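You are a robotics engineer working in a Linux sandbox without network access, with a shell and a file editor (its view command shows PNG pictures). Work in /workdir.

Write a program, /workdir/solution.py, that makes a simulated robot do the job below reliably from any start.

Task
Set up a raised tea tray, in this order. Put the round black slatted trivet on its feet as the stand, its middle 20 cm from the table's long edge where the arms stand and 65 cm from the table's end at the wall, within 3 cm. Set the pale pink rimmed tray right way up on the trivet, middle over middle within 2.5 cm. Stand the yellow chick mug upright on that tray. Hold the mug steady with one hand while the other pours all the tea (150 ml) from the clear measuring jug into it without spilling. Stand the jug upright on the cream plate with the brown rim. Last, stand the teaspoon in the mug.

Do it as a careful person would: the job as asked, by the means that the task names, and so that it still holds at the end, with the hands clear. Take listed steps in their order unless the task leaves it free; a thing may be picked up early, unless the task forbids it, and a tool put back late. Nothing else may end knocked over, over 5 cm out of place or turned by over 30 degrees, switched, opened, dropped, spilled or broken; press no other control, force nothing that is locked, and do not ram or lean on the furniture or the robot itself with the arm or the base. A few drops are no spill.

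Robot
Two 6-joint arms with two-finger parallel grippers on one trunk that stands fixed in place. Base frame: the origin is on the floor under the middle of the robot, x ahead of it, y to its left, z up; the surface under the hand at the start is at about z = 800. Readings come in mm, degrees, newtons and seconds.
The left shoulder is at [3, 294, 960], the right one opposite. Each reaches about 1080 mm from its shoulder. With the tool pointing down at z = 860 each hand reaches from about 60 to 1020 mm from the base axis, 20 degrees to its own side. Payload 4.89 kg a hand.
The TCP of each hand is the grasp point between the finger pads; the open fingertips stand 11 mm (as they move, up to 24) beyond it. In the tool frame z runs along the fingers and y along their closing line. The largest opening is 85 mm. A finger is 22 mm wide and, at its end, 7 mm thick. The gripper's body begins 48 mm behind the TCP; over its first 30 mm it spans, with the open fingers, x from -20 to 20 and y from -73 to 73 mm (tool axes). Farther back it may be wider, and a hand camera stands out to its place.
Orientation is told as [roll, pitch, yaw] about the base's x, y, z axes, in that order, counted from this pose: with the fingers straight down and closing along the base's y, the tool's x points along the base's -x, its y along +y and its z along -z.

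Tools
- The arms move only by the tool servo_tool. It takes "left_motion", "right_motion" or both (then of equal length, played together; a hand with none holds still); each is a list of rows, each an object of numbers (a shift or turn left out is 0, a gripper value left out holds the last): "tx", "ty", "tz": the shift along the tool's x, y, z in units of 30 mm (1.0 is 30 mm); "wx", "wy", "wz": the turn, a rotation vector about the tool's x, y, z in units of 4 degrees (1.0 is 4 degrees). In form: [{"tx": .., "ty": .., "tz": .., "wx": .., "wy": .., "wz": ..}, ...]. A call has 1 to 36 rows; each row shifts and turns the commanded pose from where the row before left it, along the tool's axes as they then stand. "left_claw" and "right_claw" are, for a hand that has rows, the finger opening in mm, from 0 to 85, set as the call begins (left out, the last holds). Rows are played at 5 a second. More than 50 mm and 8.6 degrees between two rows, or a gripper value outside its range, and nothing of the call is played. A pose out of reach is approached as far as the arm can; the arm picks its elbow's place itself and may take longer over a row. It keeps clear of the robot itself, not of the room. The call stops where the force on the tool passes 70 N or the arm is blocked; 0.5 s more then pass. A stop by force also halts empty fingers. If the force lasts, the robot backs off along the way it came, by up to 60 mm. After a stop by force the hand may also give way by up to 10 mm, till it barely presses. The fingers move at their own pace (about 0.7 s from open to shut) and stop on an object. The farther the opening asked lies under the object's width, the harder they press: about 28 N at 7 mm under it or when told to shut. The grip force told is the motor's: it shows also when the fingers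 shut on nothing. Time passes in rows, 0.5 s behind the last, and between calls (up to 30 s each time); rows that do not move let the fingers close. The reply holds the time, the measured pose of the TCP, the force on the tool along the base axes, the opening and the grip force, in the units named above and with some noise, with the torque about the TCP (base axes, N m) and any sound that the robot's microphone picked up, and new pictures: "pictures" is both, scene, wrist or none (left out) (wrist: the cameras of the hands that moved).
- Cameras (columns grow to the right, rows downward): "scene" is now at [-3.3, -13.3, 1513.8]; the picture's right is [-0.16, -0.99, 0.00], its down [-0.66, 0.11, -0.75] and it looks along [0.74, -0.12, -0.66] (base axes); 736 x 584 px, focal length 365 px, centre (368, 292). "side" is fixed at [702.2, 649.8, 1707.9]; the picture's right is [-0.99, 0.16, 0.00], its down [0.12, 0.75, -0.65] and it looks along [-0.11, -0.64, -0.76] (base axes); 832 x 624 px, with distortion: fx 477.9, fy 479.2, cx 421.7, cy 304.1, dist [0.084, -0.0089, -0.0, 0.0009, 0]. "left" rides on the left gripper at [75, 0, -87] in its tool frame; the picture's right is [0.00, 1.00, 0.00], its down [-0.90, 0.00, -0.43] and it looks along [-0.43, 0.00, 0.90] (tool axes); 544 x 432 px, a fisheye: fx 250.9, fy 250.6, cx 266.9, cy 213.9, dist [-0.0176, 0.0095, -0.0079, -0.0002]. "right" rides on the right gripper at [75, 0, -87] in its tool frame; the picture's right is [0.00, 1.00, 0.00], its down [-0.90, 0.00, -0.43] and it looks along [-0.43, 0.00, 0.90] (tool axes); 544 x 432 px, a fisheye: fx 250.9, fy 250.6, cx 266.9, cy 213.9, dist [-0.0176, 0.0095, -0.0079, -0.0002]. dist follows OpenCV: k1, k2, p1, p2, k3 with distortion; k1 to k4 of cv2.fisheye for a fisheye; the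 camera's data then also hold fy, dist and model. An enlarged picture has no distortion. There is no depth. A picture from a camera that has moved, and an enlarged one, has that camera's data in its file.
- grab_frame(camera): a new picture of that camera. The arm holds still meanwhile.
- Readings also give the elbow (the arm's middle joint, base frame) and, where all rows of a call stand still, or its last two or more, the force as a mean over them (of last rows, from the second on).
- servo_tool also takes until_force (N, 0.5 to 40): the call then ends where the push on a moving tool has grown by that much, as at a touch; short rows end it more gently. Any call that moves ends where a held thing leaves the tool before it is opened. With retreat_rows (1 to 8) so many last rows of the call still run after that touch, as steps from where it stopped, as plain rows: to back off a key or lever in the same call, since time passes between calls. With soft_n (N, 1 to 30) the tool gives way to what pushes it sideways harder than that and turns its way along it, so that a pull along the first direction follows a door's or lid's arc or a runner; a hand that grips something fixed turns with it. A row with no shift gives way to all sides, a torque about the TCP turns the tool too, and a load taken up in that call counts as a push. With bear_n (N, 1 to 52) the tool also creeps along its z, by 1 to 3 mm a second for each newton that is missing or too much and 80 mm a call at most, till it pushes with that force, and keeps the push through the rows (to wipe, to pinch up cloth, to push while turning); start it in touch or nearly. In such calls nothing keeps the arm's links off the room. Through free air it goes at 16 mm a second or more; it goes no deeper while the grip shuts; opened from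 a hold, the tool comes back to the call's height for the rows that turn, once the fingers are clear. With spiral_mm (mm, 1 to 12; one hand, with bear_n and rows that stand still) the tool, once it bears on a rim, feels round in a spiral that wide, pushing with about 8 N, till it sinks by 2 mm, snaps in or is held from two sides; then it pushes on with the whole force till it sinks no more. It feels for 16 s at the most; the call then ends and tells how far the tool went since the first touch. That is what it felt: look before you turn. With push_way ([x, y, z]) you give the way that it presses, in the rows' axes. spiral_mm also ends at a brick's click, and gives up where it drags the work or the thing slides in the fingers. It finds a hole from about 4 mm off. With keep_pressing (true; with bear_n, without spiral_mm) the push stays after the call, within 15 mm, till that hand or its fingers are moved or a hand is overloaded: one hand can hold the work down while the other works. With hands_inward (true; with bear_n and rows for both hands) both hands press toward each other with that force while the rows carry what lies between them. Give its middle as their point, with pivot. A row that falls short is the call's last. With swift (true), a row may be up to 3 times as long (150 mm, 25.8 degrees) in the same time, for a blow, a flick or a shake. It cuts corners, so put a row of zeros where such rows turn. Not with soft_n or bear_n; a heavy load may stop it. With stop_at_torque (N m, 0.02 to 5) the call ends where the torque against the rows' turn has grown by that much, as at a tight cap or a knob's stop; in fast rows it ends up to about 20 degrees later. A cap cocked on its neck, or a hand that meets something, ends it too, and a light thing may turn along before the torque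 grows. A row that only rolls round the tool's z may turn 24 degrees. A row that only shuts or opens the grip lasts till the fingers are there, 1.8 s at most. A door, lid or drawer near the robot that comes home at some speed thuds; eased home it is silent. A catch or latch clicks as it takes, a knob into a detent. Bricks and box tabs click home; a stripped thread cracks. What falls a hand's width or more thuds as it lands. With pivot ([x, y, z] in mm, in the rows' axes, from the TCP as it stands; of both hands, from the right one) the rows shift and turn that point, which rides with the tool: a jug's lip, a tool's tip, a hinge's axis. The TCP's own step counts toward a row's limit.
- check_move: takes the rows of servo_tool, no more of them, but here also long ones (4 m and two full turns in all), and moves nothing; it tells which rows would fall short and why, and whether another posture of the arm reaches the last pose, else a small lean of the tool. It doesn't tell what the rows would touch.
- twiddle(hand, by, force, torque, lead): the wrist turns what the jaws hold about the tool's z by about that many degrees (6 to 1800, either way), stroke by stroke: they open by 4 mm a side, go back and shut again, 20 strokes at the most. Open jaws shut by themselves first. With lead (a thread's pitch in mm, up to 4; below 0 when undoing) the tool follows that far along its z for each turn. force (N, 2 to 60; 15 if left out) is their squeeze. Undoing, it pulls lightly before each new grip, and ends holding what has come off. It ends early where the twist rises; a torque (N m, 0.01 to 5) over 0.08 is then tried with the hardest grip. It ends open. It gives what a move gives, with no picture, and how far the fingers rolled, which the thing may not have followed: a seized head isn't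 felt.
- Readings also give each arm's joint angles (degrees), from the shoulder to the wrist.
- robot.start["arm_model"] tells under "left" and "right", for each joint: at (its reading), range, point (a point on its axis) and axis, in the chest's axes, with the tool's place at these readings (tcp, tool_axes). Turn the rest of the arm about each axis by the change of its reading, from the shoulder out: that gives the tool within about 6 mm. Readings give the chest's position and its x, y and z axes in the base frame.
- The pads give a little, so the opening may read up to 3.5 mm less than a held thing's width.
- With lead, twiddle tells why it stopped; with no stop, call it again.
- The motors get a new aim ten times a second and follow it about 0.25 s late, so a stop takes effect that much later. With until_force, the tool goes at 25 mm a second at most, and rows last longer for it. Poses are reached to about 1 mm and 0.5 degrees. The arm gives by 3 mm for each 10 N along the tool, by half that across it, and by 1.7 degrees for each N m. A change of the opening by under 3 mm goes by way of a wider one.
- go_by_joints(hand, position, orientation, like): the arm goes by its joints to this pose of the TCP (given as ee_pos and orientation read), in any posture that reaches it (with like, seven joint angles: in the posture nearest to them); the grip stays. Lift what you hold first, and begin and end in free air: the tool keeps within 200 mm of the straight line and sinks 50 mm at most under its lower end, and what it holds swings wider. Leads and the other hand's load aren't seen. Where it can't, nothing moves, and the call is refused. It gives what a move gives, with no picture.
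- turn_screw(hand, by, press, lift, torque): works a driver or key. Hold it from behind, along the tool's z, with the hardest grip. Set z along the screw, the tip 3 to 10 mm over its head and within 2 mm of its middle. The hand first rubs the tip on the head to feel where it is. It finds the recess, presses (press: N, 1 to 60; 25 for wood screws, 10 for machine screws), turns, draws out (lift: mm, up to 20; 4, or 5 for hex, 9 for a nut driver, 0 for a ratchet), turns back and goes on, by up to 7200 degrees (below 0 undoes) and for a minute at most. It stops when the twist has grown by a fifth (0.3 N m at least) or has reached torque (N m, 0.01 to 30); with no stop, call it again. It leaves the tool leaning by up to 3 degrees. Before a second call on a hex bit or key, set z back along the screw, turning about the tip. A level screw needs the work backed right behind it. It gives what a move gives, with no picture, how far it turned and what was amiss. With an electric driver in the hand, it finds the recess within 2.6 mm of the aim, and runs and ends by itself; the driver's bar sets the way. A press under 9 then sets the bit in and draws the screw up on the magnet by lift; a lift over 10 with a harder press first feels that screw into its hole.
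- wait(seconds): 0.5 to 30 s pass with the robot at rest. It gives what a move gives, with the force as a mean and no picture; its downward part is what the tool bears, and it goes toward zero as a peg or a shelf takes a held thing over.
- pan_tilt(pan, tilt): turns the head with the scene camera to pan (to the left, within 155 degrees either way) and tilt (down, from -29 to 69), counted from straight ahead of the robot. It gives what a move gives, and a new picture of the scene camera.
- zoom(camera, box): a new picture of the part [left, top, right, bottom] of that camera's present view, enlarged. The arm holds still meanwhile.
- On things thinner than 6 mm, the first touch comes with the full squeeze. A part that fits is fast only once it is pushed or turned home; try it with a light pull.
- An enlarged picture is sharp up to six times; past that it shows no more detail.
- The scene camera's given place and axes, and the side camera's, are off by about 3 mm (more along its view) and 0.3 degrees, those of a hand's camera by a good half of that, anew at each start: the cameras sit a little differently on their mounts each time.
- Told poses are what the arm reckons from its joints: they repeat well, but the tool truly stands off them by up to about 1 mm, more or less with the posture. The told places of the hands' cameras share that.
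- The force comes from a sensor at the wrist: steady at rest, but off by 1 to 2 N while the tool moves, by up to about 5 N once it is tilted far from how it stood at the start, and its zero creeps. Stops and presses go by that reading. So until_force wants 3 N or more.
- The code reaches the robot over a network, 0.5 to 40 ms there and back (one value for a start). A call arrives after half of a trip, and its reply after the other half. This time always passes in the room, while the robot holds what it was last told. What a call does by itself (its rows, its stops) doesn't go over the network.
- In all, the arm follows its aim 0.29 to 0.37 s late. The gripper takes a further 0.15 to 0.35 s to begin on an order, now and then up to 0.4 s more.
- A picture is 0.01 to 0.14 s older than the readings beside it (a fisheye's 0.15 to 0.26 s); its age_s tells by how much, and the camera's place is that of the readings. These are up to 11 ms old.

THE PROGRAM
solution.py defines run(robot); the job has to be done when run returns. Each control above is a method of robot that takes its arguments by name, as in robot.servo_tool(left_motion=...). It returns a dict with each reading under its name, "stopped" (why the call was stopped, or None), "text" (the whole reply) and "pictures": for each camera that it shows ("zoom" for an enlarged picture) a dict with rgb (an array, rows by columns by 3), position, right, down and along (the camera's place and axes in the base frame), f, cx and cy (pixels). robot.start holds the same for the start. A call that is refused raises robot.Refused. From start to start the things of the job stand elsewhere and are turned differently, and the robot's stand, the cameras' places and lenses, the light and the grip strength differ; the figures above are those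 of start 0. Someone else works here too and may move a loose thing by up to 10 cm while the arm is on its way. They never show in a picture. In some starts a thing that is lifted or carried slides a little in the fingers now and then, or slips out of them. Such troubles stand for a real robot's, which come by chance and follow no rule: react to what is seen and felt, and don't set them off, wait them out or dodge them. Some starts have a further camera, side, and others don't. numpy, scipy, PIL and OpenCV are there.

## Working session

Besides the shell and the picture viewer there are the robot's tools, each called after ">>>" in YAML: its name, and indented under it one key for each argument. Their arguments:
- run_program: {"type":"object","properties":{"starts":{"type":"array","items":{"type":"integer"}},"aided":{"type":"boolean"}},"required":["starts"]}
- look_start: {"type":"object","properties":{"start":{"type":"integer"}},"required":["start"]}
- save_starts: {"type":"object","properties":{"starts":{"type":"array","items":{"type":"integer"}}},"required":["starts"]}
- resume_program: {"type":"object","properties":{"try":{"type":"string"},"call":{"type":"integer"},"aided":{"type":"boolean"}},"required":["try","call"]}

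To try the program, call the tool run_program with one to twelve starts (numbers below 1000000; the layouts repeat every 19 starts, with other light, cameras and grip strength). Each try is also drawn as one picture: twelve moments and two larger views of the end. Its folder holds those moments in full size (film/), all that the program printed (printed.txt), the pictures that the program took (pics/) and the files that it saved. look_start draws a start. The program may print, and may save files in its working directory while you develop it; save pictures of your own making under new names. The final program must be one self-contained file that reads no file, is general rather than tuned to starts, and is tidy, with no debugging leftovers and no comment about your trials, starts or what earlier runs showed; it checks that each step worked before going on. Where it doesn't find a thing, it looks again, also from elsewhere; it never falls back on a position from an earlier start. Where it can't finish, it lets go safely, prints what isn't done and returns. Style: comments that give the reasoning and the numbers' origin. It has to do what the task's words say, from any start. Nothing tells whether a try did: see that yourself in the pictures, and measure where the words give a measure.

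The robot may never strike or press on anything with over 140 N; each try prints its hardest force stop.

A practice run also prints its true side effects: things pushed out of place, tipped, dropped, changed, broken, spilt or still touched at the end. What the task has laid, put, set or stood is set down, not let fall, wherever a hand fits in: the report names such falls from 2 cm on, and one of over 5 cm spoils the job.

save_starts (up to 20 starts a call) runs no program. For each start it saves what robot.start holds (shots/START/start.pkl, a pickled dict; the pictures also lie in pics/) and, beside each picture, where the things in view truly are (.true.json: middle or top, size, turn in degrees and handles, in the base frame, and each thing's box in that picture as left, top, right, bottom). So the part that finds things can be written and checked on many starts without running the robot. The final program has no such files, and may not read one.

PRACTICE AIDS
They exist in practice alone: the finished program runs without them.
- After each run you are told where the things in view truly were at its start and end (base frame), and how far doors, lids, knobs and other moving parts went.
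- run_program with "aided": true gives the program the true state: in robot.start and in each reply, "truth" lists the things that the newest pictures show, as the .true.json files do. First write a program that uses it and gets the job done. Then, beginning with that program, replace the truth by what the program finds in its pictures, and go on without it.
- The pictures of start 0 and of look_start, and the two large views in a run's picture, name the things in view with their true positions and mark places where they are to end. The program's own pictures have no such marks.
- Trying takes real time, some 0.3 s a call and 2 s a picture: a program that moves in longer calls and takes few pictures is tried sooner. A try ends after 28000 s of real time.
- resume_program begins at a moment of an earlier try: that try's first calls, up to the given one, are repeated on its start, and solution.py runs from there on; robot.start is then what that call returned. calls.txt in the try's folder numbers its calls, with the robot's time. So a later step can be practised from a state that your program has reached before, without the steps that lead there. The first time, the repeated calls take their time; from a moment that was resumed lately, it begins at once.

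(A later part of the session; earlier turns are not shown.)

```bash
cd /workdir; cat src/d_vision.py
```

```text
# ------------------------------------------------------------------------------------ seeing

# A tint is a set of weights on the logarithms of red, green and blue. Only its difference between
# neighbouring spots is used, so a camera's gain and colour cast drop out. The scales make the
# step at a thing's edge several units, and that of grain or a soft shadow less than one.
DARK = np.array([-1.0, -1.0, -1.0]) * 2.5
RED = np.array([1.0, -1.0, 0.0]) * 25.0
YELLOW = np.array([0.5, 0.5, -1.0]) * 8.0
UNSEEN = 0.15  # the score of a stretch of outline that doesn't show; a bare table scores 0

# A thing is known by the outlines of its convex parts: the points that span a part, the tint that
# it has more of than what is behind it, how far in from its edge it has that, and the part's say.
Part = namedtuple("Part", "points tint depth weight clear", defaults=[False])
# Its looks: the parts, and how many of the first of them are round; the tint, place and radius of
# the blob that it is first sought as; the first steps of a fit in mm and degrees (0 if it is all
# round); and the score from which a fit is believed, about midway between a true and a chance one.
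Looks = namedtuple("Looks", "parts round tint blob radius step turn enough")


def lathe(*profile):
    """The points of a round body from its (radius, height) profile."""
    return np.concatenate([ring(radius, z, 48) for radius, z in profile])


def slab(half_length, half_width, corner, z):
    """The points of a level rectangle with rounded corners."""
    points = carried(spin("z", 5.0), ring(corner, z, 36))
    return points + np.sign(points) * [half_length - corner, half_width - corner, 0.0]


def bar(half_width, *corners):
    """The points of a shape in the x, z plane that reaches so far to either side of it."""
    return np.array([(x, y, z) for x, z in corners for y in (-half_width, half_width)], float)


MUG_PARTS = [  # body, handle, beak
    Part(lathe((38, 0), (51, 14), (53.5, 28), (50.5, 48), (MUG_RIM, MUG_HEIGHT)), YELLOW, 20, 3),
    Part(bar(8, (48, 27), (66, 29), (81, 45), (85, 68), (80, 90), (68, 98), (46, 96)),
         0.7 * DARK + 0.2 * RED, 3, 2),
    Part(carried(spin("z", MUG_BEAK_AT), np.vstack([bar(11, (54, 38), (54, 57)),
                                                    bar(5, (71, 46), (71, 54))])), 0.3 * RED, 5, 0.7)]
JUG_PARTS = [  # body, spout, the handle's top and its leg
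    Part(np.vstack([lathe((51.5, 0), (59, JUG_HEIGHT)), bar(1, (-72, JUG_HEIGHT))]),
         1.5 * DARK, 20, 3, True),
    Part(np.vstack([bar(33, (-49, JUG_HEIGHT)), bar(1, (-72, JUG_HEIGHT), (-55, 120))]),
         2.0 * DARK, 3, 1, True),
    Part(bar(10.8, (60, 128), (60, 138), (92, 138), (98, 130)), 2.5 * DARK, 1, 1, True),
    Part(bar(10.5, (92, 32), (101, 32), (92, 125), (101, 125)), 2.5 * DARK, 1, 1, True)]
TEA_IN_JUG = Part(lathe((48.5, 3), (48.5, 22)), 0.4 * RED, 20, 2)
SPOON_PARTS = [  # bowl, handle
    Part(carried(at(46.5) @ spin("y", -7.0), lathe((14.5, 8), (9, 0)) * [1.6, 1, 1]), DARK, 3, 3),
    Part(np.vstack([bar(4.5, (-68, 5), (-45, 8)), bar(1.5, (20, 8))]), DARK, 2, 2)]
TRIVET_RING = Part(lathe((89, 9), (TRIVET_RADIUS, 16)), 0.3 * DARK, 4, 1)
TRAY_SHELL = Part(np.vstack([slab(144.5, 102, 24, TRAY_HEIGHT), slab(139, 96, 18, 0)]), RED, 20, 1)
PLATE_RIM = Part(lathe((PLATE_RADIUS, 16)), RED + YELLOW, 2.5, 1)
LOOKS = {
    "trivet": Looks([TRIVET_RING], 1, DARK, (0, 0, 14), 90, 5, 0, 0.4),
    "tray": Looks([TRAY_SHELL], 0, RED, (0, 0, 10), 120, 10, 6, 0.45),
    "mug": Looks(MUG_PARTS, 1, YELLOW, (0, 0, 80), 70, 6, 10, 0.36),
    "jug": Looks([TEA_IN_JUG] + JUG_PARTS, 2, RED, (0, 0, 15), 70, 5, 10, 0.28),
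    "empty jug": Looks(JUG_PARTS, 1, DARK, (0, 0, 60), 70, 5, 10, 0.28),
    "plate": Looks([PLATE_RIM], 1, YELLOW, (0, 0, 10), 100, 4, 0, 0.5),
    "spoon": Looks(SPOON_PARTS, 0, DARK, (46.5, 0, 5), 18, 3, 3, 0.38),
}


def capped(step):
    """Steps of a tint brought into -1 to 1, so that a few stark edges don't outweigh the rest."""
    return step / (1.0 + np.abs(step))


def outline(points, eye, count=48):
    """Spots along the outline of a convex body as the eye sees it, and the outward way at each."""
    rays = unit(points - eye)
    sight = unit(rays.mean(0))
    flat = rays @ np.linalg.svd(sight[None])[2][1:].T / (rays @ sight)[:, None]
    starts = cv2.convexHull(np.float32(1e3 * flat), returnPoints=False).ravel()
    ends = np.roll(starts, -1)
    reached = np.r_[0.0, np.cumsum(norm(rays[ends] - rays[starts]) + 1e-9)]
    index = np.interp((np.arange(count) + 0.5) / count * reached[-1], reached, range(len(reached)))
    leg = index.astype(int)
    along = (points[ends] - points[starts])[leg]
    spots = points[starts][leg] + (index - leg)[:, None] * along
    outward = unit(np.cross(along, spots - eye))
    return spots, outward * np.sign((outward * (spots - points.mean(0))).sum())


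def plane_grid(pose, xs, ys):
    """The points at these x (rows) and y (columns) in the x, y plane of a pose."""
    return carried(pose, np.stack(np.broadcast_arrays(xs[:, None], ys, 0.0), -1))


class Picture:
    """One camera's picture, without what the robot's own arms (given as balls) hide."""

    def __init__(self, camera, arms):
        self.camera, self.eye = camera, np.asarray(camera["position"], float)
        self.axes = np.array([camera["right"], camera["down"], camera["along"]], float)
        self.fisheye = camera.get("model") == "fisheye"
        # The 12 grey levels added keep the grain on black things from counting as contrast.
        self.logs = np.log(np.float32(camera["rgb"]) + 12.0)
        # A clear thing darkens the table behind it, but tells nothing in front of what is black.
        light = self.logs.mean(-1)
        self.white = np.percentile(light, 80)
        self.black = light < self.white - 1.0
        rows, columns = light.shape
        off = np.dstack(np.meshgrid(np.arange(2, columns, 4) - camera["cx"],
                                    np.arange(2, rows, 4) - camera["cy"])) / camera["f"]
        angle = norm(off) if self.fisheye else np.arctan(norm(off))
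        rays = np.dstack([np.sin(angle)[..., None] * unit(off), np.cos(angle)]) @ self.axes
        toward = arms[:, :3] - self.eye
        sizes = (arms[:, 3] + 2.0) / norm(toward)
        apart = sizes < 0.85  # all but the balls that stand for the camera's own housing
        hidden = (rays @ unit(toward[apart]).T > np.sqrt(1.0 - sizes[apart] ** 2)).any(-1)
        if self.fisheye:  # the lens's black surround, and the palm along the bottom
            hidden |= (angle > 1.05) | (off[..., 1] > 0.53)
        self.hidden = cv2.resize(np.uint8(hidden), (columns, rows), interpolation=cv2.INTER_NEAREST) > 0

    def pixels(self, points):
        camera = self.camera
        x, y, z = np.moveaxis(np.float32(points - self.eye) @ np.float32(self.axes.T), -1, 0)
        if self.fisheye:
            off = np.hypot(x, y) + 1e-6
            angle = np.minimum(np.arctan2(off, z), 1.3)
            scale = angle * np.polyval(np.float32([*camera["dist"][::-1], 1.0]), angle ** 2) / off
        else:
            scale = 1.0 / np.maximum(z, 1.0)
        return (np.float32(camera["cx"] + camera["f"] * scale * x),
                np.float32(camera["cy"] + camera.get("fy", camera["f"]) * scale * y))

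    def pixel_size(self, point):
        """How many mm a pixel covers at that point."""
        return norm(point - self.eye) / self.camera["f"]

    def sample(self, points, tint, blur, clear=False):
        """The tint at these points of the room, blurred by so many mm; NaN where it is hidden."""
        sigma = np.clip(blur / self.pixel_size(points.reshape(-1, 3).mean(0)), 0.5, 12.0)
        image = cv2.GaussianBlur(self.logs @ np.float32(tint), (0, 0), float(sigma))
        image[self.hidden | (clear & self.black)] = np.nan
        u, v = self.pixels(points.reshape(-1, points.shape[-2], 3))
        values = [cv2.remap(image, u[i:i + 30000], v[i:i + 30000], cv2.INTER_LINEAR, borderValue=np.nan)
                  for i in range(0, len(u), 30000)]  # remap takes no more rows at once
        return np.concatenate(values).reshape(points.shape[:-1])

    def match(self, parts, poses, shifts, span):
        """How well the parts' outlines fit, from -1 to 1, for each pose with each shift.

        The tint is compared span mm inside and outside each spot of an outline.
        """
        total = 0.0
        for part in parts:
            outlines = [outline(points, self.eye) for points in carried(poses, part.points)]
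            spots, outward = np.swapaxes(outlines, 0, 1)
            pairs = np.stack([spots - min(span, part.depth) * outward, spots + span * outward])
            inside, outside = self.sample(pairs[:, :, None] + shifts[:, None], part.tint,
                                          0.4 * span, part.clear)
            total += part.weight * np.nan_to_num(capped(inside - outside), nan=UNSEEN).mean(-1)
        return total / sum(part.weight for part in parts)

    def fit(self, looks, pose, reach, swing, step=None, plane=None):
        """The score and the pose of the best fit within reach mm and swing degrees of a pose.

        The thing may slide in the x, y plane of the pose called plane and turn about its z axis;
        that is the level plane through its blob if none is given. Each round halves the steps.
        """
        plane = pose @ at(*looks.blob) if plane is None else plane
        step = step or looks.step
        turn = looks.turn * step / looks.step
        finest = 1.5 * max(self.pixel_size(place_of(plane)), 1.0)
        while step > 0.3:
            offsets = step * np.arange(-(reach // step), reach // step + 1)
            angles = turn * np.arange(-(swing // turn), swing // turn + 1) if turn else np.zeros(1)
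            shifts = np.column_stack(grid(offsets, offsets)) @ plane[:3, :2].T
            poses = plane @ spin("z", angles) @ inv(plane) @ pose
            scores = self.match(looks.parts, poses, shifts, max(step, finest))
            i, j = np.unravel_index(scores.argmax(), scores.shape)
            pose, plane = at(*shifts[j]) @ poses[i], at(*shifts[j]) @ plane
            reach, swing, step, turn = 1.1 * step, 1.1 * turn, step / 2.0, turn / 2.0
        return scores.max(), pose

    def seek(self, looks, pose):
        """The best fit about a roughly known place, turned any way. Round parts need no turning."""
        if not looks.round:
            return self.fit(looks, pose, 0.6 * looks.radius, 180.0)
        body = looks._replace(parts=looks.parts[:looks.round], turn=0)
        return self.fit(looks, self.fit(body, pose, looks.radius, 0.0)[1], looks.step, 180.0)

    def blobs(self, looks, spots):
        """The places of the blobs of a thing's tint on a grid of spots, the most marked first."""
        pitch = norm(spots[0, 1] - spots[0, 0])
        plan = np.ma.masked_invalid(self.sample(spots, looks.tint, pitch / 2, looks.parts[0].clear))
        seen = np.float32(~np.ma.getmaskarray(plan))
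        plan = np.float32(capped(0.5 * (plan - np.ma.median(plan))).filled(0.0))
        core, around = (cv2.GaussianBlur(plan, (0, 0), sigma)
                        / (cv2.GaussianBlur(seen, (0, 0), sigma) + 1e-6)
                        for sigma in looks.radius / pitch * np.array([0.5, 1.0]))
        marked = (core - around) * seen
        peaks = (marked > 0) & (marked == cv2.dilate(marked, np.ones((7, 7), np.uint8)))
        return spots[peaks][np.argsort(-marked[peaks])]

    def table_corner(self, guess, reach):
        """The table's near corner at the wall within reach mm of a guess, or None.

        The long edge is a sharp step from the white top to something darker. Things may overhang
        and break it, but only at the wall does it end for good.
        """
        def steps(frame, across, along):
            dark = self.sample(plane_grid(frame, across, along), DARK, 1.0)
            white = dark[4:] < DARK.sum() * (self.white - 0.35)  # at most a third darker
            return capped(0.5 * (dark[:-4] - dark[4:])) * white

        across, edges = np.arange(-reach, reach, 2.0), []
        for frame in guess @ spin("z", np.arange(-5.0, 5.1, 0.25)):
            scores = np.nan_to_num(steps(frame, across, np.arange(0.0, 1000.0, 8.0))).mean(1)
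            scores = uniform_filter1d(scores, 3)
            edges.append((scores.max(), frame @ at(across[scores.argmax() + 2])))
        edge, frame = max(edges, key=first)
        along = np.arange(-reach, reach, 2.0)
        profile = steps(frame, np.arange(-8.0, 9.0, 4.0), along)[0]
        ahead = np.convolve(np.nan_to_num(profile), np.ones(15) / 15.0, "valid")  # over 30 mm
        start = np.argmax(ahead > 0.42)  # the edge gives about 0.7, a shadow on the wall 0.25
        self.dbg = edge, ahead[:max(start - 20, 1)].max(), ahead[start + 12]
        if edge < 0.12 or start < 20 or np.isnan(profile[start - 20:start + 15]).any():
            return None
        # The crease at the wall is shaded, so the step sets in 4 mm from it.
        return frame @ at(y=along[start + np.argmax(profile[start:] > 0.3)] - 4.0)


class Eyes:
    """Takes pictures and finds the things of the job in them."""

    def __init__(self, robot, arms, room):
        self.robot, self.arms, self.room = robot, arms, room

    def picture(self, reply, camera):
        return Picture(reply["pictures"][camera], np.vstack([self.arms.shape(h) for h in HANDS]))

    def from_hand(self, hand):
        return self.picture(self.robot.grab_frame(camera=hand), hand)

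    def from_head(self, point, radius=None):
        """Turn the head to the point, and enlarge what is within the radius if one is given."""
        toward = point - self.robot.start["pictures"]["scene"]["position"]
        tilt = np.degrees(np.arctan2(-toward[2], norm(toward[:2])))
        reply = self.robot.pan_tilt(pan=float(heading_of(toward)), tilt=float(min(tilt, 68.0)))
        wide = self.picture(reply, "scene")
        if radius is None:
            return wide
        size = np.array(wide.hidden.shape[::-1])
        half = radius / wide.pixel_size(point) * size / size[0]
        box = np.clip(np.array(wide.pixels(point)) + [-half, half], 0, size)
        return self.picture(self.robot.zoom(camera="scene", box=box.astype(int).ravel().tolist()), "zoom")

    def looks(self, name):
        return LOOKS["empty jug" if name == "jug" and self.room.jug_emptied else name]

    def plausible(self, name, picture, point):
        """Tell whether a point is on the table, and neither in nor behind another thing."""
        sight = balls(point + np.outer(np.arange(0, 200, 15), unit(picture.eye - point)), 16.0)
        skip = (name, "table", self.room.support(name, point)[0])
        return self.room.over_table(point[None])[0] and self.room.clearance(sight, skip) > 0

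    def candidates(self, name, picture, point, reach):
        """Fits (score, pose) where a thing was, and at the likeliest places round the point."""
        looks, offsets = self.looks(name), np.arange(-reach, reach, 5.0)
        level = raised(self.room.support(name, point)[1], looks.blob[2])
        blobs = picture.blobs(looks, plane_grid(level, offsets, offsets))
        blobs = islice((blob for blob in blobs if self.plausible(name, picture, blob)), 4)
        fits = [picture.seek(looks, self.room.support(name, blob)[1] @ at(-looks.blob[0]))
                for blob in blobs]
        fits = [(score, pose) for score, pose in fits
                if self.plausible(name, picture, place_of(pose @ at(*looks.blob)))]
        if name in self.room.things:
            fits.append(picture.seek(looks, self.room.things[name]))
        return fits

    def locate(self, name, picture, point, reach):
        """The score and pose of a thing within reach mm of the point; None if it doesn't show."""
        looks, fits = self.looks(name), self.candidates(name, picture, point, reach)
        if not fits:
            return None
        pose = max(fits, key=first)[1]
        pose = self.room.support(name, place_of(pose))[1] @ spin("z", yaw_of(pose))
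        score, pose = picture.fit(looks, pose, 3.0 * looks.step, 2.0 * looks.turn)
        if name == "jug":  # its handle is so faint that only the finest steps are sure to find it
            score, pose = picture.fit(looks, pose, 1.5, 180.0, step=1.25)
        return (score, pose) if score >= looks.enough else None

    def recheck(self, name, picture):
        """Tell whether a thing shows where it was measured, and its pose if it shows elsewhere.

        This is for pictures from close by, which show little of it and measure it less well.
        """
        looks, known = self.looks(name), self.room.things[name]
        score, _ = picture.fit(looks, known, 4.0, 2.0 * looks.turn / looks.step, step=2.0)
        fits = self.candidates(name, picture, place_of(known), 160.0)
        rival, pose = max((fit for fit in fits if level_distance(fit[1], known) > 12.0),
                          key=first, default=(0.0, None))
        self.dbg = score, rival
        return (score > max(rival - 0.04, UNSEEN + 0.04),
                pose if rival > max(score + 0.04, looks.enough) else None)

    def look_into_mug(self, picture):
        """Tell from a picture from above whether there is tea in the mug, and a spoon in the tea.

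        Tea is far redder than the mug's rim; the spoon mirrors the mug and breaks that red.
        """
        mug, offsets = self.room.things["mug"], np.arange(-30.0, 31.0)
        mouth = plane_grid(raised(mug, MUG_HEIGHT), offsets, offsets).reshape(-1, 3)
        surface = mouth + (mouth - picture.eye) * 85.0 / (picture.eye[2] - mouth[0, 2])
        inside = (norm((mouth - place_of(mug))[:, :2]) < 30.0) & (norm((surface - place_of(mug))[:, :2]) < 38.0)
        rim = picture.sample(carried(mug, ring(MUG_RIM - 3.0, MUG_HEIGHT, 60))[None], RED, 0.7)
        red = picture.sample(mouth[None], RED, 0.7)[0, inside] - np.nanmedian(rim)
        tea = np.nanmedian(red)
        self.dbg = tea, np.mean(red < 0.5 * tea), inside.sum()
        # Tea gives 9 to 20 and the bare floor about 1; a spoon takes up a tenth or more.
        return tea > 4.5, tea > 4.5 and np.mean(red < 0.5 * tea) > 0.04

    def slid(self, hand, picture):
        """The score and the tool's pose in the frame of what it holds, as the picture shows it.

        A thing can only slide between the pads: along the tool's x and z, and round its y.
        """
        (name, grasp), tool = self.arms.holding[hand], self.arms.tool(hand)
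        score, pose = picture.fit(self.looks(name), tool @ inv(grasp), 15.0, 25.0, step=2.5,
                                  plane=tool @ spin("x", 90.0))
        return score, inv(pose) @ tool
```

```bash
cd /workdir; cat src/e_plans.py
```

```text
# ------------------------------------------------------------------------------------ planning

APPROACH = 70.0  # the last straight stretch along the fingers, onto a thing and off it again
HOVER = 25.0  # how high over its place a load stops for a last look before it is lowered
RUN_UP = 15.0  # how far behind the trivet the fingers come down
POINTING_DOWN = [("right", 1), ("left", 1)]  # the arms and postures for a grip from above
POURING_ARM = ("left", -1)
CARRY_HEIGHTS = np.array([22.0, 36.0, 50.0, 65.0, 80.0, 110.0, 150.0])  # the lowest that is free is used

# Ways to take a thing: the tool's poses in the thing's frame, how little each is liked, the opening
# to come with, and the least and the most that the gap may read once the fingers have it.
Grasps = namedtuple("Grasps", "poses costs opening gaps")
Grip = namedtuple("Grip", "hand posture pose opening gaps")


def rim_pinch(angle, radius, height, flare, lean, flip):
    """One finger on either side of a wall that flares outward, the pads' middle at that height."""
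    return placed(0, 0, 0, angle) @ at(radius, 0, height) @ spin("y", flare) @ aim(90.0, lean, flip) @ at(z=-12.0)


def tray_grasps():
    """The middle of a long side, where the tray's weight has the shortest lever."""
    angle, lean, flip = grid((90, -90), np.arange(-30, 31, 10), (0, 1))
    # The lowest corner of a pad stays 7 mm over the table, clear of the tray's floor too.
    height = 7.0 + 12.0 * np.cos(np.radians(lean)) + 11.0 * np.abs(np.sin(np.radians(lean)))
    return Grasps(rim_pinch(angle, TRAY_HALF_WIDTH - 2.5, height, 15.0, lean, flip), 2.0 * np.abs(lean), 22.0, (1.0, 9.0))


def mug_grasps():
    """The rim, away from the handle: the body is wider than the gripper opens."""
    angle, lean, flip = grid(np.arange(45, 316, 15), np.arange(-40, 41, 10), (0, 1))
    return Grasps(rim_pinch(angle, MUG_RIM - 3.0, MUG_HEIGHT - 12.0, 0.0, lean, flip), 0.6 * np.abs(lean), 36.0, (2.0, 14.0))


def jug_rim_grasps():
    """The rim between handle and spout; good for moving the jug, though not for pouring."""
    angle, lean, flip = grid(np.r_[45:136:15, 225:316:15], np.arange(-40, 41, 10), (0, 1))
    return Grasps(rim_pinch(angle, JUG_RIM - 2.0, JUG_HEIGHT - 15.0, 4.0, lean, flip), 0.6 * np.abs(lean), 36.0, (1.0, 12.0))


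def jug_hook_grasps():
    """From the side, one finger through the handle just under its top, as a hand holds a jug.

    The pads lie flat on the handle's 10 mm thick leg, 96 mm from the jug's axis. The TCP stops
    9 mm short of the leg's middle, or the inner knuckle would meet the jug's wall.
    """
    heading, lean = grid((-90, 90), (90, 75))
    return Grasps(at(96.0, 0.0, 104.0) @ aim(heading, lean, True) @ at(z=-9.0), 90.0 - lean, 33.0, (6.0, 14.0))


def mug_handle_grasps():
    """Across the outermost part of the handle, from the side and above, leaving the mouth free."""
    lean, flip = grid((50, 60), (0, 1))
    return Grasps(at(82.0, 0.0, 72.0) @ aim(180.0, lean, flip), lean - 50.0, 45.0, (8.0, 24.0))


def spoon_grasps(leans):
    """Across the handle 25 mm behind the middle, where it arches off the table.

    A pad's lowest corner is on the table. A lean above 0 points the fingers toward the bowl.
    """
    lean, flip = grid(leans, (0, 1))
    corner = at(-11.0 * np.sign(lean) * (1 - 2 * flip), 0.0, -fingertip(0.0))
    return Grasps(at(-25.0, 0.0, 0.5) @ aim(0.0, lean, flip) @ corner, 0.0 * lean, 28.0, (1.0, 13.0))


FROM_ABOVE = {"tray": tray_grasps(), "mug": mug_grasps(), "jug": jug_rim_grasps(),
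              "spoon": spoon_grasps(range(-40, 41, 20))}


def pour_path(mug, heading):
    """The jug's poses from upright beside the mug to empty, its spout toward the heading.

    Tea 23 mm deep reaches the lip at a tilt of about 68 degrees and is gone by 90. So by 62 the
    lip is in its place, 20 mm over the rim and 12 mm short of the axis to allow for the stream's
    throw. Before that it is further back and higher, to keep the jug off the mug and the tray.
    """
    tilt = np.arange(0.0, 106.0)
    early = np.clip(1.0 - tilt / 62.0, 0.0, 1.0)
    lip = at(-12.0 - 78.0 * early, 0.0, MUG_HEIGHT + 20.0 + 62.0 * np.sqrt(early * (2.0 - early)))
    return placed(*place_of(mug), heading) @ lip @ spin("y", tilt) @ placed(-JUG_LIP, 0.0, -JUG_HEIGHT, 180.0)


class Planner:
    """Chooses among the ways to look at, take and carry a thing."""

    def __init__(self, arms, room):
        self.arms, self.room = arms, room

    def effort(self, hand, posture, poses):
        """How far the joints have to go; changing the posture counts as a long way."""
        apart = np.abs(joints_for(poses, hand, posture)[0] - self.arms.joints(hand)).max(-1)
        return 0.1 * apart + 20.0 * (posture != self.arms.posture(hand))

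    def viewpoint(self, hand, point, distance, slant):
        """The cost and the tool pose of the best view down on a point, at about that slant."""
        tilt, heading, roll = grid(range(0, 49, 12), range(0, 360, 30), range(0, 360, 30))
        sight = at(*point) @ spin("z", heading) @ spin("y", 180.0 - tilt) @ spin("z", roll)
        # The point shows 10 degrees off the picture's middle, on the side away from the fingers.
        poses = sight @ at(z=-distance) @ spin("y", -10.0) @ inv(CAMERA_IN_TOOL)
        spare = self.arms.spare(hand, 1, poses, WIDE_OPEN)
        costs = np.abs(tilt - slant) - 0.5 * spare + self.effort(hand, 1, poses)
        costs[spare < 5.0] = np.inf
        return costs.min(), poses[costs.argmin()]

    def room_to_grip(self, hand, posture, tools, opening, touching):
        """The room to spare for coming to these tool poses along the fingers, or leaving them."""
        return np.minimum(self.arms.spare(hand, posture, tools, opening, touching),
                          self.arms.spare(hand, posture, backed(tools, APPROACH), WIDE_OPEN, touching))

    def grips(self, name, pose, grasps, arms):
        """The grips that reach a thing in this pose, with their costs, the best first."""
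        found, tools = [], pose @ grasps.poses
        for hand, posture in arms:
            spare = self.room_to_grip(hand, posture, tools, grasps.opening, (name, "table"))
            costs = grasps.costs - 2.0 * spare + self.effort(hand, posture, tools)
            found += [(costs[i], Grip(hand, posture, grasps.poses[i], grasps.opening, grasps.gaps))
                      for i in np.flatnonzero(spare >= 0)]
        return sorted(found, key=first)

    def carry_path(self, name, grip, start, end):
        """The tool's path that takes an upright thing low over the table to the end pose, or None."""
        leg = (place_of(end) - place_of(start)) * [1, 1, 0]
        turn = wrapped(yaw_of(end) - yaw_of(start))
        clear = 30.0 if name == "tray" else 20.0  # a tray held by its rim sags on the far side
        for bow, turn in [(b, t) for b in (0, 70, -70, 150, -150) for t in (turn, turn - 360.0 * np.sign(turn))]:
            share = np.linspace(0, 1, int(max((norm(leg) + 2 * abs(bow)) / 12.0, abs(turn) / 4.0)) + 2)
            spots = place_of(start) + np.outer(share, leg) + np.outer(bow * np.sin(np.pi * share), way(heading_of(leg) + 90))
            level = placed(spots[:, 0], spots[:, 1], TABLE_Z, yaw_of(start) + turn * share)
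            layers = raised(level[:, None], CARRY_HEIGHTS)
            q, free = joints_for(layers @ grip.pose, grip.hand, grip.posture)
            if free.max(1).min() < 0 or np.abs(np.diff(q[:, 2], axis=0)).max() > 30.0:
                continue
            room = self.room.clearance(balls_at(layers, LOADS[name]), (name,))
            # It may stand close by the wall; then the room asked for grows as it comes away.
            away = 0.2 * norm(leg) * share[:, None] - 1.0
            needed = np.minimum(clear, np.minimum(room[0].max() + away, room[-1].max() + away[::-1]))
            fits = (room >= needed) & (self.arms.spare(grip.hand, grip.posture, layers @ grip.pose, grip.gaps[1], (name,)) >= 0)
            if not fits.any(1).all():
                continue
            height = uniform_filter1d(maximum_filter1d(CARRY_HEIGHTS[fits.argmax(1)], 7), 7)
            level = raised(level, height)
            path = np.concatenate([line(start, level[0]), level, line(level[-1], end)]) @ grip.pose
            if self.arms.path_spare(grip.hand, grip.posture, path, grip.gaps[1], (name, "table")) >= 0:
                return path
        return None

    def transfer(self, name, grips, start, targets, costs):
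        """The best of the grips with the best of the target poses that it can be carried to."""
        options = []
        for cost, grip in grips[:80]:
            tools = targets @ grip.pose
            spare = self.room_to_grip(grip.hand, grip.posture, tools, grip.opening, (name, "table"))
            q = joints_for(np.concatenate([tools, [start @ grip.pose]]), grip.hand, grip.posture)[0]
            total = cost + costs - 2.0 * spare + 0.1 * np.abs(q[:-1] - q[-1]).max(-1)
            options += [(total[i], grip, targets[i]) for i in np.argsort(np.where(spare >= 0, total, np.inf))[:12]
                        if spare[i] >= 0]
        for _, grip, target in sorted(options, key=first)[:60]:
            if self.carry_path(name, grip, start, raised(target, HOVER)) is not None:
                return grip, target
        raise Trouble(f"no grip takes the {name} to its place")

    def free_spots(self, name):
        """Upright poses on the bare table around a thing, to set it down in and take it anew."""
        here = self.room.things[name]
        dx, dy, yaw = grid(np.arange(-240, 121, 60), np.arange(-240, 421, 60), np.arange(0, 360, 30))
        spots = placed(here[0, 3] + dx, here[1, 3] + dy, TABLE_Z, yaw)
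        depth = place_of(inv(self.room.corner) @ spots)[:, 0]
        room = self.room.clearance(balls_at(spots, LOADS[name]), (name, "table"))
        good = (room > 30.0) & (depth > 100.0)
        costs = 0.1 * np.hypot(dx, dy) + 0.1 * np.abs(wrapped(yaw - yaw_of(here))) - 0.3 * np.minimum(room, 100.0)
        return spots[good], costs[good]

    def better_spots(self, name, wanted, arm, works):
        """Poses on the table, and their costs, from which one of the wanted grasps works."""
        spots, costs = self.free_spots(name)
        tools = spots[:, None] @ wanted.poses
        spare = self.room_to_grip(*arm, tools, wanted.opening, (name, "table")).max(1, initial=0.0)
        # A spot that won't do yet is a way station, the nearer to the robot the better.
        poor = costs + 200.0 + spots[:, 0, 3] - self.room.things[name][0, 3]
        costs = np.where(spare > 15.0, costs - 3.0 * spare, np.inf)
        good = [i for i in np.argsort(costs)[:40] if np.isfinite(costs[i]) and works(spots[i])]
        rest = np.argsort(poor)[:150]
        return np.concatenate([spots[good], spots[rest]]), np.concatenate([costs[good], poor[rest]])

    def push(self, trivet, goal):
        """The hand, and its poses at both ends, for pushing the trivet to the goal.

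        Where no hand gets behind it, or something is in its way, it is first pushed aslant.
        """
        # Fingers 85 apart meet the edge 79.3 behind the middle; their front corners are put there,
        # level with the ring. They may stand askew of the course and lean, to get by things.
        askew, lean, flip = grid((0, -15, 15), (0, 15, -15, -30), (0, 1))
        corners = at(-79.3 + 8.0 * np.tan(np.radians(np.minimum(lean, 0.0))), 0.0, 9.0)
        behind = spin("z", askew) @ corners @ aim(0.0, lean, flip) @ at(11.0 - 22.0 * flip, 0.0, -11.0)
        leg = place_of(goal) - place_of(trivet)
        for veer in (0.0, 25.0, -25.0, 50.0, -50.0, 75.0, -75.0):
            course = placed(*place_of(trivet), heading_of(leg) + veer)
            length = norm(leg) if veer == 0.0 else 50.0
            swept = balls_at(line(course, course @ at(length))[1:], balls(ring(82.0, 10.0, 24), 8.0))
            if self.room.clearance(swept, ("trivet", "table")).min() < 0:
                continue
            options = []
            for (hand, posture), i in product(POINTING_DOWN, range(len(behind))):
                start, end = course @ at(np.array([-RUN_UP, length])) @ behind[i]
                path = line(raised(start, APPROACH), start, end)
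                spare = self.arms.path_spare(hand, posture, path, WIDE_OPEN, ("trivet", "table"))
                cost = abs(askew[i]) + 2.0 * abs(lean[i]) - 2.0 * spare + self.effort(hand, posture, start)
                if spare >= 0:
                    options.append((cost, hand, start, end))
            if options:
                return min(options, key=first)[1:]
        raise Trouble("no hand can push the trivet toward its place")

    def pours(self, hooks, holder):
        """The ways to pour with these grasps on the jug: (cost, the grasp's index, the jug's poses)."""
        found, (hand, posture) = [], POURING_ARM
        for heading in np.arange(0.0, 360.0, 15.0):
            path = pour_path(self.room.things["mug"], heading)
            jug = balls_at(path[::3], LOADS["jug"])
            room = min(distance_to_balls(jug, self.arms.planned_shape(holder)).min() - 15.0,
                       self.room.clearance(jug, ("jug", "mug")).min() - 5.0)
            for i, pose in enumerate(hooks.poses):
                spare = min(room, self.arms.path_spare(hand, posture, path[::3] @ pose, hooks.gaps[1], ("jug",)))
                if spare >= 0:
                    found.append((-3.0 * spare, i, path))
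        return found

    def pour_from(self, jug, hooks, pours):
        """The best grip on a jug in this pose, and the pour that it can be carried to, or None."""
        options = [(cost + extra + 0.1 * abs(wrapped(yaw_of(path[0]) - yaw_of(jug))), grip, path)
                   for cost, grip in self.grips("jug", jug, hooks, [POURING_ARM])
                   for extra, i, path in pours if np.array_equal(hooks.poses[i], grip.pose)]
        for _, grip, path in sorted(options, key=first)[:8]:
            if self.carry_path("jug", grip, jug, path[0]) is not None:
                return grip, path
        return None

    def spoon_into_mug(self, grips):
        """The best of the grips on the spoon and the tool's pose that stands it in the mug, or None."""
        # Bowl down and 12 degrees off the vertical, with the fingers coming in over the middle.
        floor = placed(*place_of(raised(self.room.things["mug"], MUG_FLOOR)), np.arange(0.0, 360.0, 15.0))
        targets = floor @ at(10.0) @ spin("y", 78.0) @ at(-SPOON_HALF_LENGTH, 0.0, -8.0)
        options = []
        for cost, grip in grips:
            tools, start = targets @ grip.pose, self.room.things["spoon"] @ grip.pose
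            spare = np.minimum(*(self.arms.spare(grip.hand, grip.posture, raised(tools, height), grip.opening, ("mug",))
                                 for height in (0.0, MUG_HEIGHT + HOVER)))
            q = joints_for(np.concatenate([tools, [start]]), grip.hand, grip.posture)[0]
            costs = cost - 2.0 * spare + 0.1 * np.abs(q[:-1] - q[-1]).max(-1)
            options += [(costs[i], grip, tools[i]) for i in np.flatnonzero(spare >= 0)]
        return min(options, key=first)[1:] if options else None
```

```bash
cd /workdir; cat src/f_job.py
```

```text
# ------------------------------------------------------------------------------------ the job

TRIVET_PLACE = (200.0, 650.0)  # from the table's long edge and from its end at the wall
HANDLE_HEADING = -100.0  # the mug's handle points at the right arm, away from the pouring hand
# How high the top of each thing is, and from how far a hand's camera has all of it in view.
# They are sought in this order, so that the plate's dark rim is not taken for the trivet's ring.
VIEWS = {"plate": (PLATE_HEIGHT, 280.0), "trivet": (TRIVET_HEIGHT, 280.0),
         "tray": (TRAY_HEIGHT, 320.0), "mug": (MUG_HEIGHT, 200.0), "jug": (JUG_HEIGHT, 220.0),
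         "spoon": (10.0, 230.0)}


class Handling:
    """Finding, taking and putting down the things."""

    def __init__(self, robot):
        self.room = Room()
        self.things = self.room.things
        self.arms = Arms(robot, self.room)
        self.plan = Planner(self.arms, self.room)
        self.eyes = Eyes(robot, self.arms, self.room)
        self.gripping = self.arms.gripping
        self.measured = set()  # the things measured from above since they were last touched
        self.tea_seen = self.spoon_seen = False  # in the mug, when it was last measured
        self.doubted = {}  # where a thing was thought to be when a close look missed it

    def clear_view(self):
        self.arms.park(*HANDS)

    def look_down(self, point, distance, slant=0.0):
        """A picture of a point from above, by whichever free hand gets the better view."""
        cost, pose, hand = min(((*self.plan.viewpoint(hand, point, distance, slant), hand)
                                for hand in HANDS if not self.gripping[hand]), key=first)
        if not np.isfinite(cost):
            return self.eyes.from_head(point, distance)
        self.arms.travel(hand, pose, 1)
        return self.eyes.from_hand(hand)

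    def table_views(self, corner):
        """Pictures of the table's corner from different places, taken as they are needed."""
        self.clear_view()
        yield self.eyes.from_hand("right")
        yield self.eyes.from_head(corner + [200.0, 380.0, 0.0])
        for shift in at(np.array([90.0, 0.0, 150.0]), np.array([40.0, 150.0, 120.0])):
            self.arms.travel("right", shift @ PARK["right"], 1)
            yield self.eyes.from_hand("right")

    def find_table(self):
        """Find the table's corner at the wall, somewhere ahead and to the right: two views must agree."""
        guess, corners = at(400.0, -600.0, TABLE_Z), []
        for picture in self.table_views(place_of(guess)):
            corner = picture.table_corner(guess, 380.0)
            if corner is None:
                continue
            for earlier in corners:
                if level_distance(earlier @ at(*TRIVET_PLACE), corner @ at(*TRIVET_PLACE)) < 20.0:
                    return between(earlier, corner, 0.5)
            corners.append(corner)
        raise Trouble("the table's corner at the wall was not found")

    def search(self, names):
        """Look over the table with the head, in three overlapping parts. Tells what was found."""
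        self.clear_view()
        points = place_of(self.room.on_table(330.0, np.array([200.0, 620.0, 1040.0])))
        pictures, found = [self.eyes.from_head(point + 40.0 * UP, 450.0) for point in points], []
        for name in names:
            fits = [self.eyes.locate(name, *view, 450.0) for view in zip(pictures, points)]
            if any(fits):
                self.things[name] = max(filter(None, fits), key=first)[1]
                found.append(name)
        return found

    def places_to_look(self, name):
        """Points and slants: where a thing was, where the head sees it, and all over the table."""
        if name in self.things:
            yield place_of(self.things[name]), 0.0
        if self.search([name]):
            yield place_of(self.things[name]), 0.0
        if name in self.things:
            yield place_of(self.things[name]), 24.0
        for y, x in zip(*grid(range(150, 1200, 250), (160, 440))):
            yield place_of(self.room.on_table(x, y)), 0.0

    def measure(self, name):
        """The pose of a thing, measured from above unless that is done and still holds."""
        if name in self.measured:
            return self.things[name]
        top, distance = VIEWS[name]
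        for point, slant in self.places_to_look(name):
            for _ in range(2):  # once more if it shows far off the middle of the picture
                picture = self.look_down(point + top * UP, distance + 2.0 * slant, slant)
                fit = self.eyes.locate(name, picture, point, 220.0)
                if fit is None:
                    break
                self.things[name] = fit[1]
                if norm(place_of(fit[1]) - point) < 45.0:
                    self.measured.add(name)
                    self.note_surroundings(name, picture)
                    return fit[1]
                point = place_of(fit[1])
        raise Trouble(f"the {name} was not found")

    def note_surroundings(self, name, picture):
        """The picture that measures a thing also shows what is under it, and what is in the mug."""
        if name == "mug":
            self.tea_seen, self.spoon_seen = self.eyes.look_into_mug(picture)
        bearer = self.room.support(name, place_of(self.things[name]))[0]
        if bearer in ("tray", "plate"):
            self.confirm(bearer, picture)

    def confirm(self, name, picture, must_show=True):
        """Look at a thing while coming to it: someone may have moved it since it was measured."""
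        known = self.things[name]
        if name in self.doubted and level_distance(self.doubted[name], known) < 8.0:
            return  # close looks miss it here, though the better one from above finds it
        shows, elsewhere = self.eyes.recheck(name, picture)
        if elsewhere is not None:
            self.things[name] = elsewhere
        if elsewhere is not None or (must_show and not shows):
            self.doubted[name] = known
            self.measured.discard(name)
            raise Trouble(f"the {name} is no longer seen where it was")

    def reach_for(self, hand, name, stops):
        """Creep through the stops toward a thing, with a look before each stretch and at the end."""
        for stop in stops:
            self.confirm(name, self.eyes.from_hand(hand))
            if self.arms.feel(hand, stop, 6.0):
                self.measured.discard(name)
                raise Trouble(f"the fingers met something on their way to the {name}")
        self.confirm(name, self.eyes.from_hand(hand))

    def close_on(self, name, grip):
        """Bring the fingers round a thing and close them on it, or else back off again."""
        arms, hand, goal = self.arms, grip.hand, self.things[name] @ grip.pose
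        # The spoon's handle is so low that the fingers come straight down and feel for the table.
        stops = raised(goal, np.array([70.0, 35.0, 8.0])) if name == "spoon" else backed(
            goal, APPROACH * np.array([1.0, 0.5, 0.0]))
        arms.travel(hand, stops[0], grip.posture)
        arms.set_fingers(hand, grip.opening)
        try:
            self.reach_for(hand, name, stops[1:])
            self.measured.discard(name)
            if name == "spoon":
                arms.feel(hand, raised(goal, -8.0), 3.0)
                arms.go(hand, raised(arms.aimed[hand], 0.5))
            arms.set_fingers(hand, 0.0)
            self.check_grip(name, grip)
        except Trouble:
            arms.set_fingers(hand, grip.opening)
            arms.go(hand, stops[0], step=15.0)
            raise
        self.gripping[hand] = grip

    def check_grip(self, name, grip):
        gap = self.arms.gap(grip.hand)
        if not grip.gaps[0] <= gap <= grip.gaps[1]:
            raise Trouble(f"the {name} is not between the fingers (gap {gap:.1f} mm)")

    def take(self, name, grip):
        self.close_on(name, grip)
        self.arms.holding[grip.hand] = (name, grip.pose)
        self.arms.go(grip.hand, raised(self.arms.aimed[grip.hand], 18.0), step=6.0)
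        self.check_grip(name, grip)

    def check_load(self, hand):
        name = self.arms.holding[hand][0]
        self.check_grip(name, self.gripping[hand])
        return self.eyes.from_hand(hand)

    def held_pose(self, hand):
        return self.arms.aimed[hand] @ inv(self.arms.holding[hand][1])

    def carry(self, hand, end):
        name = self.arms.holding[hand][0]
        path = self.plan.carry_path(name, self.gripping[hand], self.held_pose(hand), end)
        if path is None:
            raise Trouble(f"there is no free way for the {name}")
        self.arms.follow(hand, path, step=20.0, turn=5.0)
        return self.check_load(hand)

    def set_down(self, hand, target):
        """Carry the held thing to the target, lower it till it stands, and let go."""
        name, grasp = self.arms.holding[hand]
        picture = self.carry(hand, raised(target, HOVER))
        bearer = self.room.support(name, place_of(target))[0]
        if bearer != "table":
            self.confirm(bearer, picture, must_show=False)
        if not self.arms.feel(hand, raised(target @ grasp, -10.0)):
            raise Trouble(f"nothing bears the {name} where it should stand")
        self.things[name] = target
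        self.let_go(hand)

    def let_go(self, hand):
        arms, grip = self.arms, self.gripping[hand]
        arms.set_fingers(hand, grip.opening)
        arms.holding[hand] = self.gripping[hand] = None
        arms.go(hand, backed(arms.aimed[hand], APPROACH), step=15.0)

    def move(self, name, targets, costs):
        """Take a thing from above and set it down in one of the target poses."""
        for load in self.loads_on(name):
            self.measure(load)
            self.move(load, *self.plan.free_spots(load))
        here = self.measure(name)
        grips = self.plan.grips(name, here, FROM_ABOVE[name], POINTING_DOWN)
        grip, target = self.plan.transfer(name, grips, here, targets, costs)
        self.take(name, grip)
        self.set_down(grip.hand, target)

    def loads_on(self, bearer):
        return [name for name, pose in self.things.items()
                if pose[2, 3] > TABLE_Z + 1.0 and self.room.support(name, place_of(pose))[0] == bearer]

    def put_aside(self, hand):
        """Stand a held thing on the table nearby, or at worst on whatever is under it."""
        arms, grip, now = self.arms, self.gripping[hand], self.held_pose(hand)
        name = arms.holding[hand][0]
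        self.things[name] = self.room.support(name, place_of(now))[1] @ spin("z", yaw_of(now))
        if arms.gap(hand) < grip.gaps[0]:
            return  # it has slipped out, and will be looked for there
        try:
            spot = self.plan.transfer(name, [(0.0, grip)], now, *self.plan.free_spots(name))[1]
            if name == "spoon":  # it may hang steeply, and has to be turned level in free air
                arms.travel(hand, raised(spot, 60.0) @ grip.pose)
            self.set_down(hand, spot)
        except Trouble:
            if arms.holding[hand] and arms.gap(hand) >= grip.gaps[0]:
                arms.feel(hand, raised(arms.aimed[hand], TABLE_Z - 10.0 - self.held_pose(hand)[2, 3]))

    def release(self):
        """Set down whatever is still held, and let go with both hands."""
        for hand in sorted(HANDS, key=lambda hand: not self.arms.holding[hand]):
            if self.arms.holding[hand]:
                self.put_aside(hand)
            if self.gripping[hand]:
                self.let_go(hand)


class Job(Handling):
    """The steps. Each tells whether it is seen to be done, and if not, works toward that."""

    def __init__(self, robot):
        super().__init__(robot)
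        self.jug_tipped = self.spoon_brought = False

    def trivet_step(self):
        if self.room.corner is None:
            self.room.corner = self.find_table()
            self.search(VIEWS)
        goal, trivet = self.room.on_table(*TRIVET_PLACE), self.measure("trivet")
        # The task allows 30 mm. It is worth getting closer only while the trivet is bare.
        if level_distance(trivet, goal) < (20.0 if self.loads_on("trivet") else 8.0):
            return True
        for load in self.loads_on("trivet"):
            self.measure(load)
            self.move(load, *self.plan.free_spots(load))
        self.push_trivet(*self.plan.push(trivet, goal))
        return False

    def push_trivet(self, hand, start, end):
        """The trivet is too flat to grip: two open fingers at its edge slide it, and centre it too."""
        arms = self.arms
        arms.travel(hand, raised(start, APPROACH), 1)
        try:
            self.reach_for(hand, "trivet", [raised(start, APPROACH / 2.0), start])
            self.measured.discard("trivet")
            # Sliding it takes about 3 N; far more means that it has run into something.
            blocked = arms.go(hand, end, step=5.0, until_force=15.0)
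            course = unit(place_of(end) - place_of(start))
            slid = place_of(arms.aimed[hand]) - place_of(start) - RUN_UP * course
            self.things["trivet"] = at(*slid[:2]) @ self.things["trivet"]
            arms.go(hand, at(*(-10.0 * course)) @ arms.aimed[hand], step=15.0)
        finally:
            arms.go(hand, raised(arms.aimed[hand], APPROACH), step=15.0)
        if blocked:
            raise Trouble("the trivet has run into something")

    def tray_step(self):
        tray, trivet = self.measure("tray"), self.things["trivet"]
        # The task allows 25 mm.
        if level_distance(tray, trivet) < (20.0 if self.loads_on("tray") else 10.0):
            return True
        yaw = yaw_of(self.room.corner) + np.add(*grid((90, -90), (0, -15, 15)))
        targets = placed(*place_of(raised(trivet, TRIVET_HEIGHT)), yaw)
        self.move("tray", targets, np.abs(wrapped(yaw - yaw_of(tray))))
        return False

    def mug_step(self):
        if self.gripping["right"]:
            return True
        mug, middle = self.measure("mug"), raised(self.things["tray"], TRAY_FLOOR)
        ready = self.room.jug_emptied or abs(wrapped(yaw_of(mug) - HANDLE_HEADING)) < 40.0
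        if level_distance(mug, middle) < 30.0 and ready:
            return True
        # If the wrist can't turn the handle all the way, it is turned further on the tray.
        off = np.arange(-180.0, 180.0, 15.0)
        costs = 0.5 * np.abs(off) + 150.0 * (np.abs(off) > 25.0)
        self.move("mug", placed(*place_of(middle), HANDLE_HEADING + off), costs)
        return False

    def pour_step(self):
        if self.room.jug_emptied or (self.jug_tipped and self.tea_seen):
            self.room.jug_emptied = True
            return True
        arms, plan, mug = self.arms, self.plan, self.things["mug"]
        self.measure("plate")
        jug = self.measure("jug")
        holds = plan.grips("mug", mug, mug_handle_grasps(), POINTING_DOWN[:1])
        if not holds:
            raise Trouble("the right hand can't reach the mug's handle")
        hold, hooks = holds[0][1], jug_hook_grasps()
        with arms.imagined(hold.hand, arm_shape(hold.hand, hold.posture, mug @ hold.pose, hold.opening)):
            pours = plan.pours(hooks, hold.hand)
            chosen = plan.pour_from(jug, hooks, pours)
            if chosen is None:
                wanted = hooks._replace(poses=hooks.poses[sorted({i for _, i, _ in pours})])
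                spots = plan.better_spots("jug", wanted, POURING_ARM,
                                          lambda spot: plan.pour_from(spot, hooks, pours))
        if chosen is None:  # the handle is out of reach or points a bad way
            self.move("jug", *spots)
            return False
        hook, path = chosen
        self.close_on("mug", hold)
        self.take("jug", hook)
        self.carry(hook.hand, path[0])
        self.check_grip("mug", hold)
        full = arms.weigh(hook.hand)
        self.tip_jug(hook.hand, path @ hook.pose)
        self.check_grip("jug", hook)
        self.jug_tipped = True
        if full - arms.weigh(hook.hand) < 0.8:  # 150 ml weigh 1.5 N
            raise Trouble("the jug has not got lighter by the tea's weight")
        self.room.jug_emptied = True
        return True

    def tip_jug(self, hand, path):
        """Tip the jug along the path, whose poses are one degree apart, and right it again."""
        arms = self.arms
        try:
            arms.follow(hand, path[:63], step=15.0, turn=3.0)
            arms.follow(hand, path[63:], turn=0.7)  # slowly, for a thin stream
            arms.play(hand, [path[-1]] * 15)  # three seconds for the last drops
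        finally:
            reached = angle_between(path, arms.aimed[hand]).argmin()
            arms.follow(hand, path[reached::-1], step=15.0, turn=3.0)

    def jug_step(self):
        hand, plate = POURING_ARM[0], self.measure("plate")
        targets = placed(*place_of(raised(plate, PLATE_FLOOR)), np.arange(0.0, 360.0, 15.0))
        if self.arms.holding[hand]:
            grips = [(0.0, self.gripping[hand])]
            self.set_down(hand, self.plan.transfer("jug", grips, self.held_pose(hand), targets, 0.0)[1])
            self.release()
        elif level_distance(self.measure("jug"), plate) < 15.0:
            return True
        else:
            self.move("jug", targets, 0.0)
        return False

    def spoon_step(self):
        if self.spoon_brought and self.spoon_seen:
            return True
        arms, steep = self.arms, spoon_grasps((30, 40, 50))
        spoon = self.measure("spoon")
        chosen = self.plan.spoon_into_mug(self.plan.grips("spoon", spoon, steep, POINTING_DOWN))
        if chosen is None:  # it lies so that the fingers can't lean toward its bowl
            self.move("spoon", *self.plan.better_spots("spoon", steep, POINTING_DOWN[0], lambda spot: True))
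            return False
        grip, goal = chosen
        hand = grip.hand
        self.take("spoon", grip)
        arms.go(hand, raised(arms.aimed[hand], 25.0), step=12.0)
        self.check_grip("spoon", grip)
        self.spoon_brought = True
        self.measured.discard("mug")  # however this ends, the next round looks into the mug
        over = raised(goal, MUG_HEIGHT + HOVER)
        arms.travel(hand, over)
        self.confirm("mug", self.check_load(hand), must_show=False)
        arms.feel(hand, raised(goal, -8.0), 3.0)
        if arms.aimed[hand][2, 3] > goal[2, 3] + 40.0:
            arms.go(hand, over, step=15.0)
            raise Trouble("the spoon met something before the mug's floor")
        del self.things["spoon"]
        self.let_go(hand)
        return False


def run(robot):
    job = Job(robot)
    steps = {"put the trivet in its place": job.trivet_step,
             "set the tray on the trivet": job.tray_step,
             "stand the mug on the tray": job.mug_step,
             "pour the tea into the mug": job.pour_step,
             "stand the jug on the plate": job.jug_step,
             "stand the spoon in the mug": job.spoon_step}
    # Each round goes through the steps from the first, so one that has come undone is done again.
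    rounds, troubled, to_do = Counter(), False, list(steps)
    while to_do and rounds[to_do[0]] < 8:
        try:
            if troubled:
                job.release()
            troubled, to_do = False, list(steps)
            while to_do and steps[to_do[0]]():
                to_do.pop(0)
        except (Trouble, robot.Refused) as trouble:
            print(f"Trying to {to_do[0]}: {trouble}.")
            troubled = True
        rounds.update(to_do[:1])
    for ending in (job.release, job.clear_view):
        try:
            ending()
        except (Trouble, robot.Refused) as trouble:
            print(f"Taking the hands away: {trouble}.")
    print("Not done: " + "; ".join(to_do) + "." if to_do else "All steps are done.")
```

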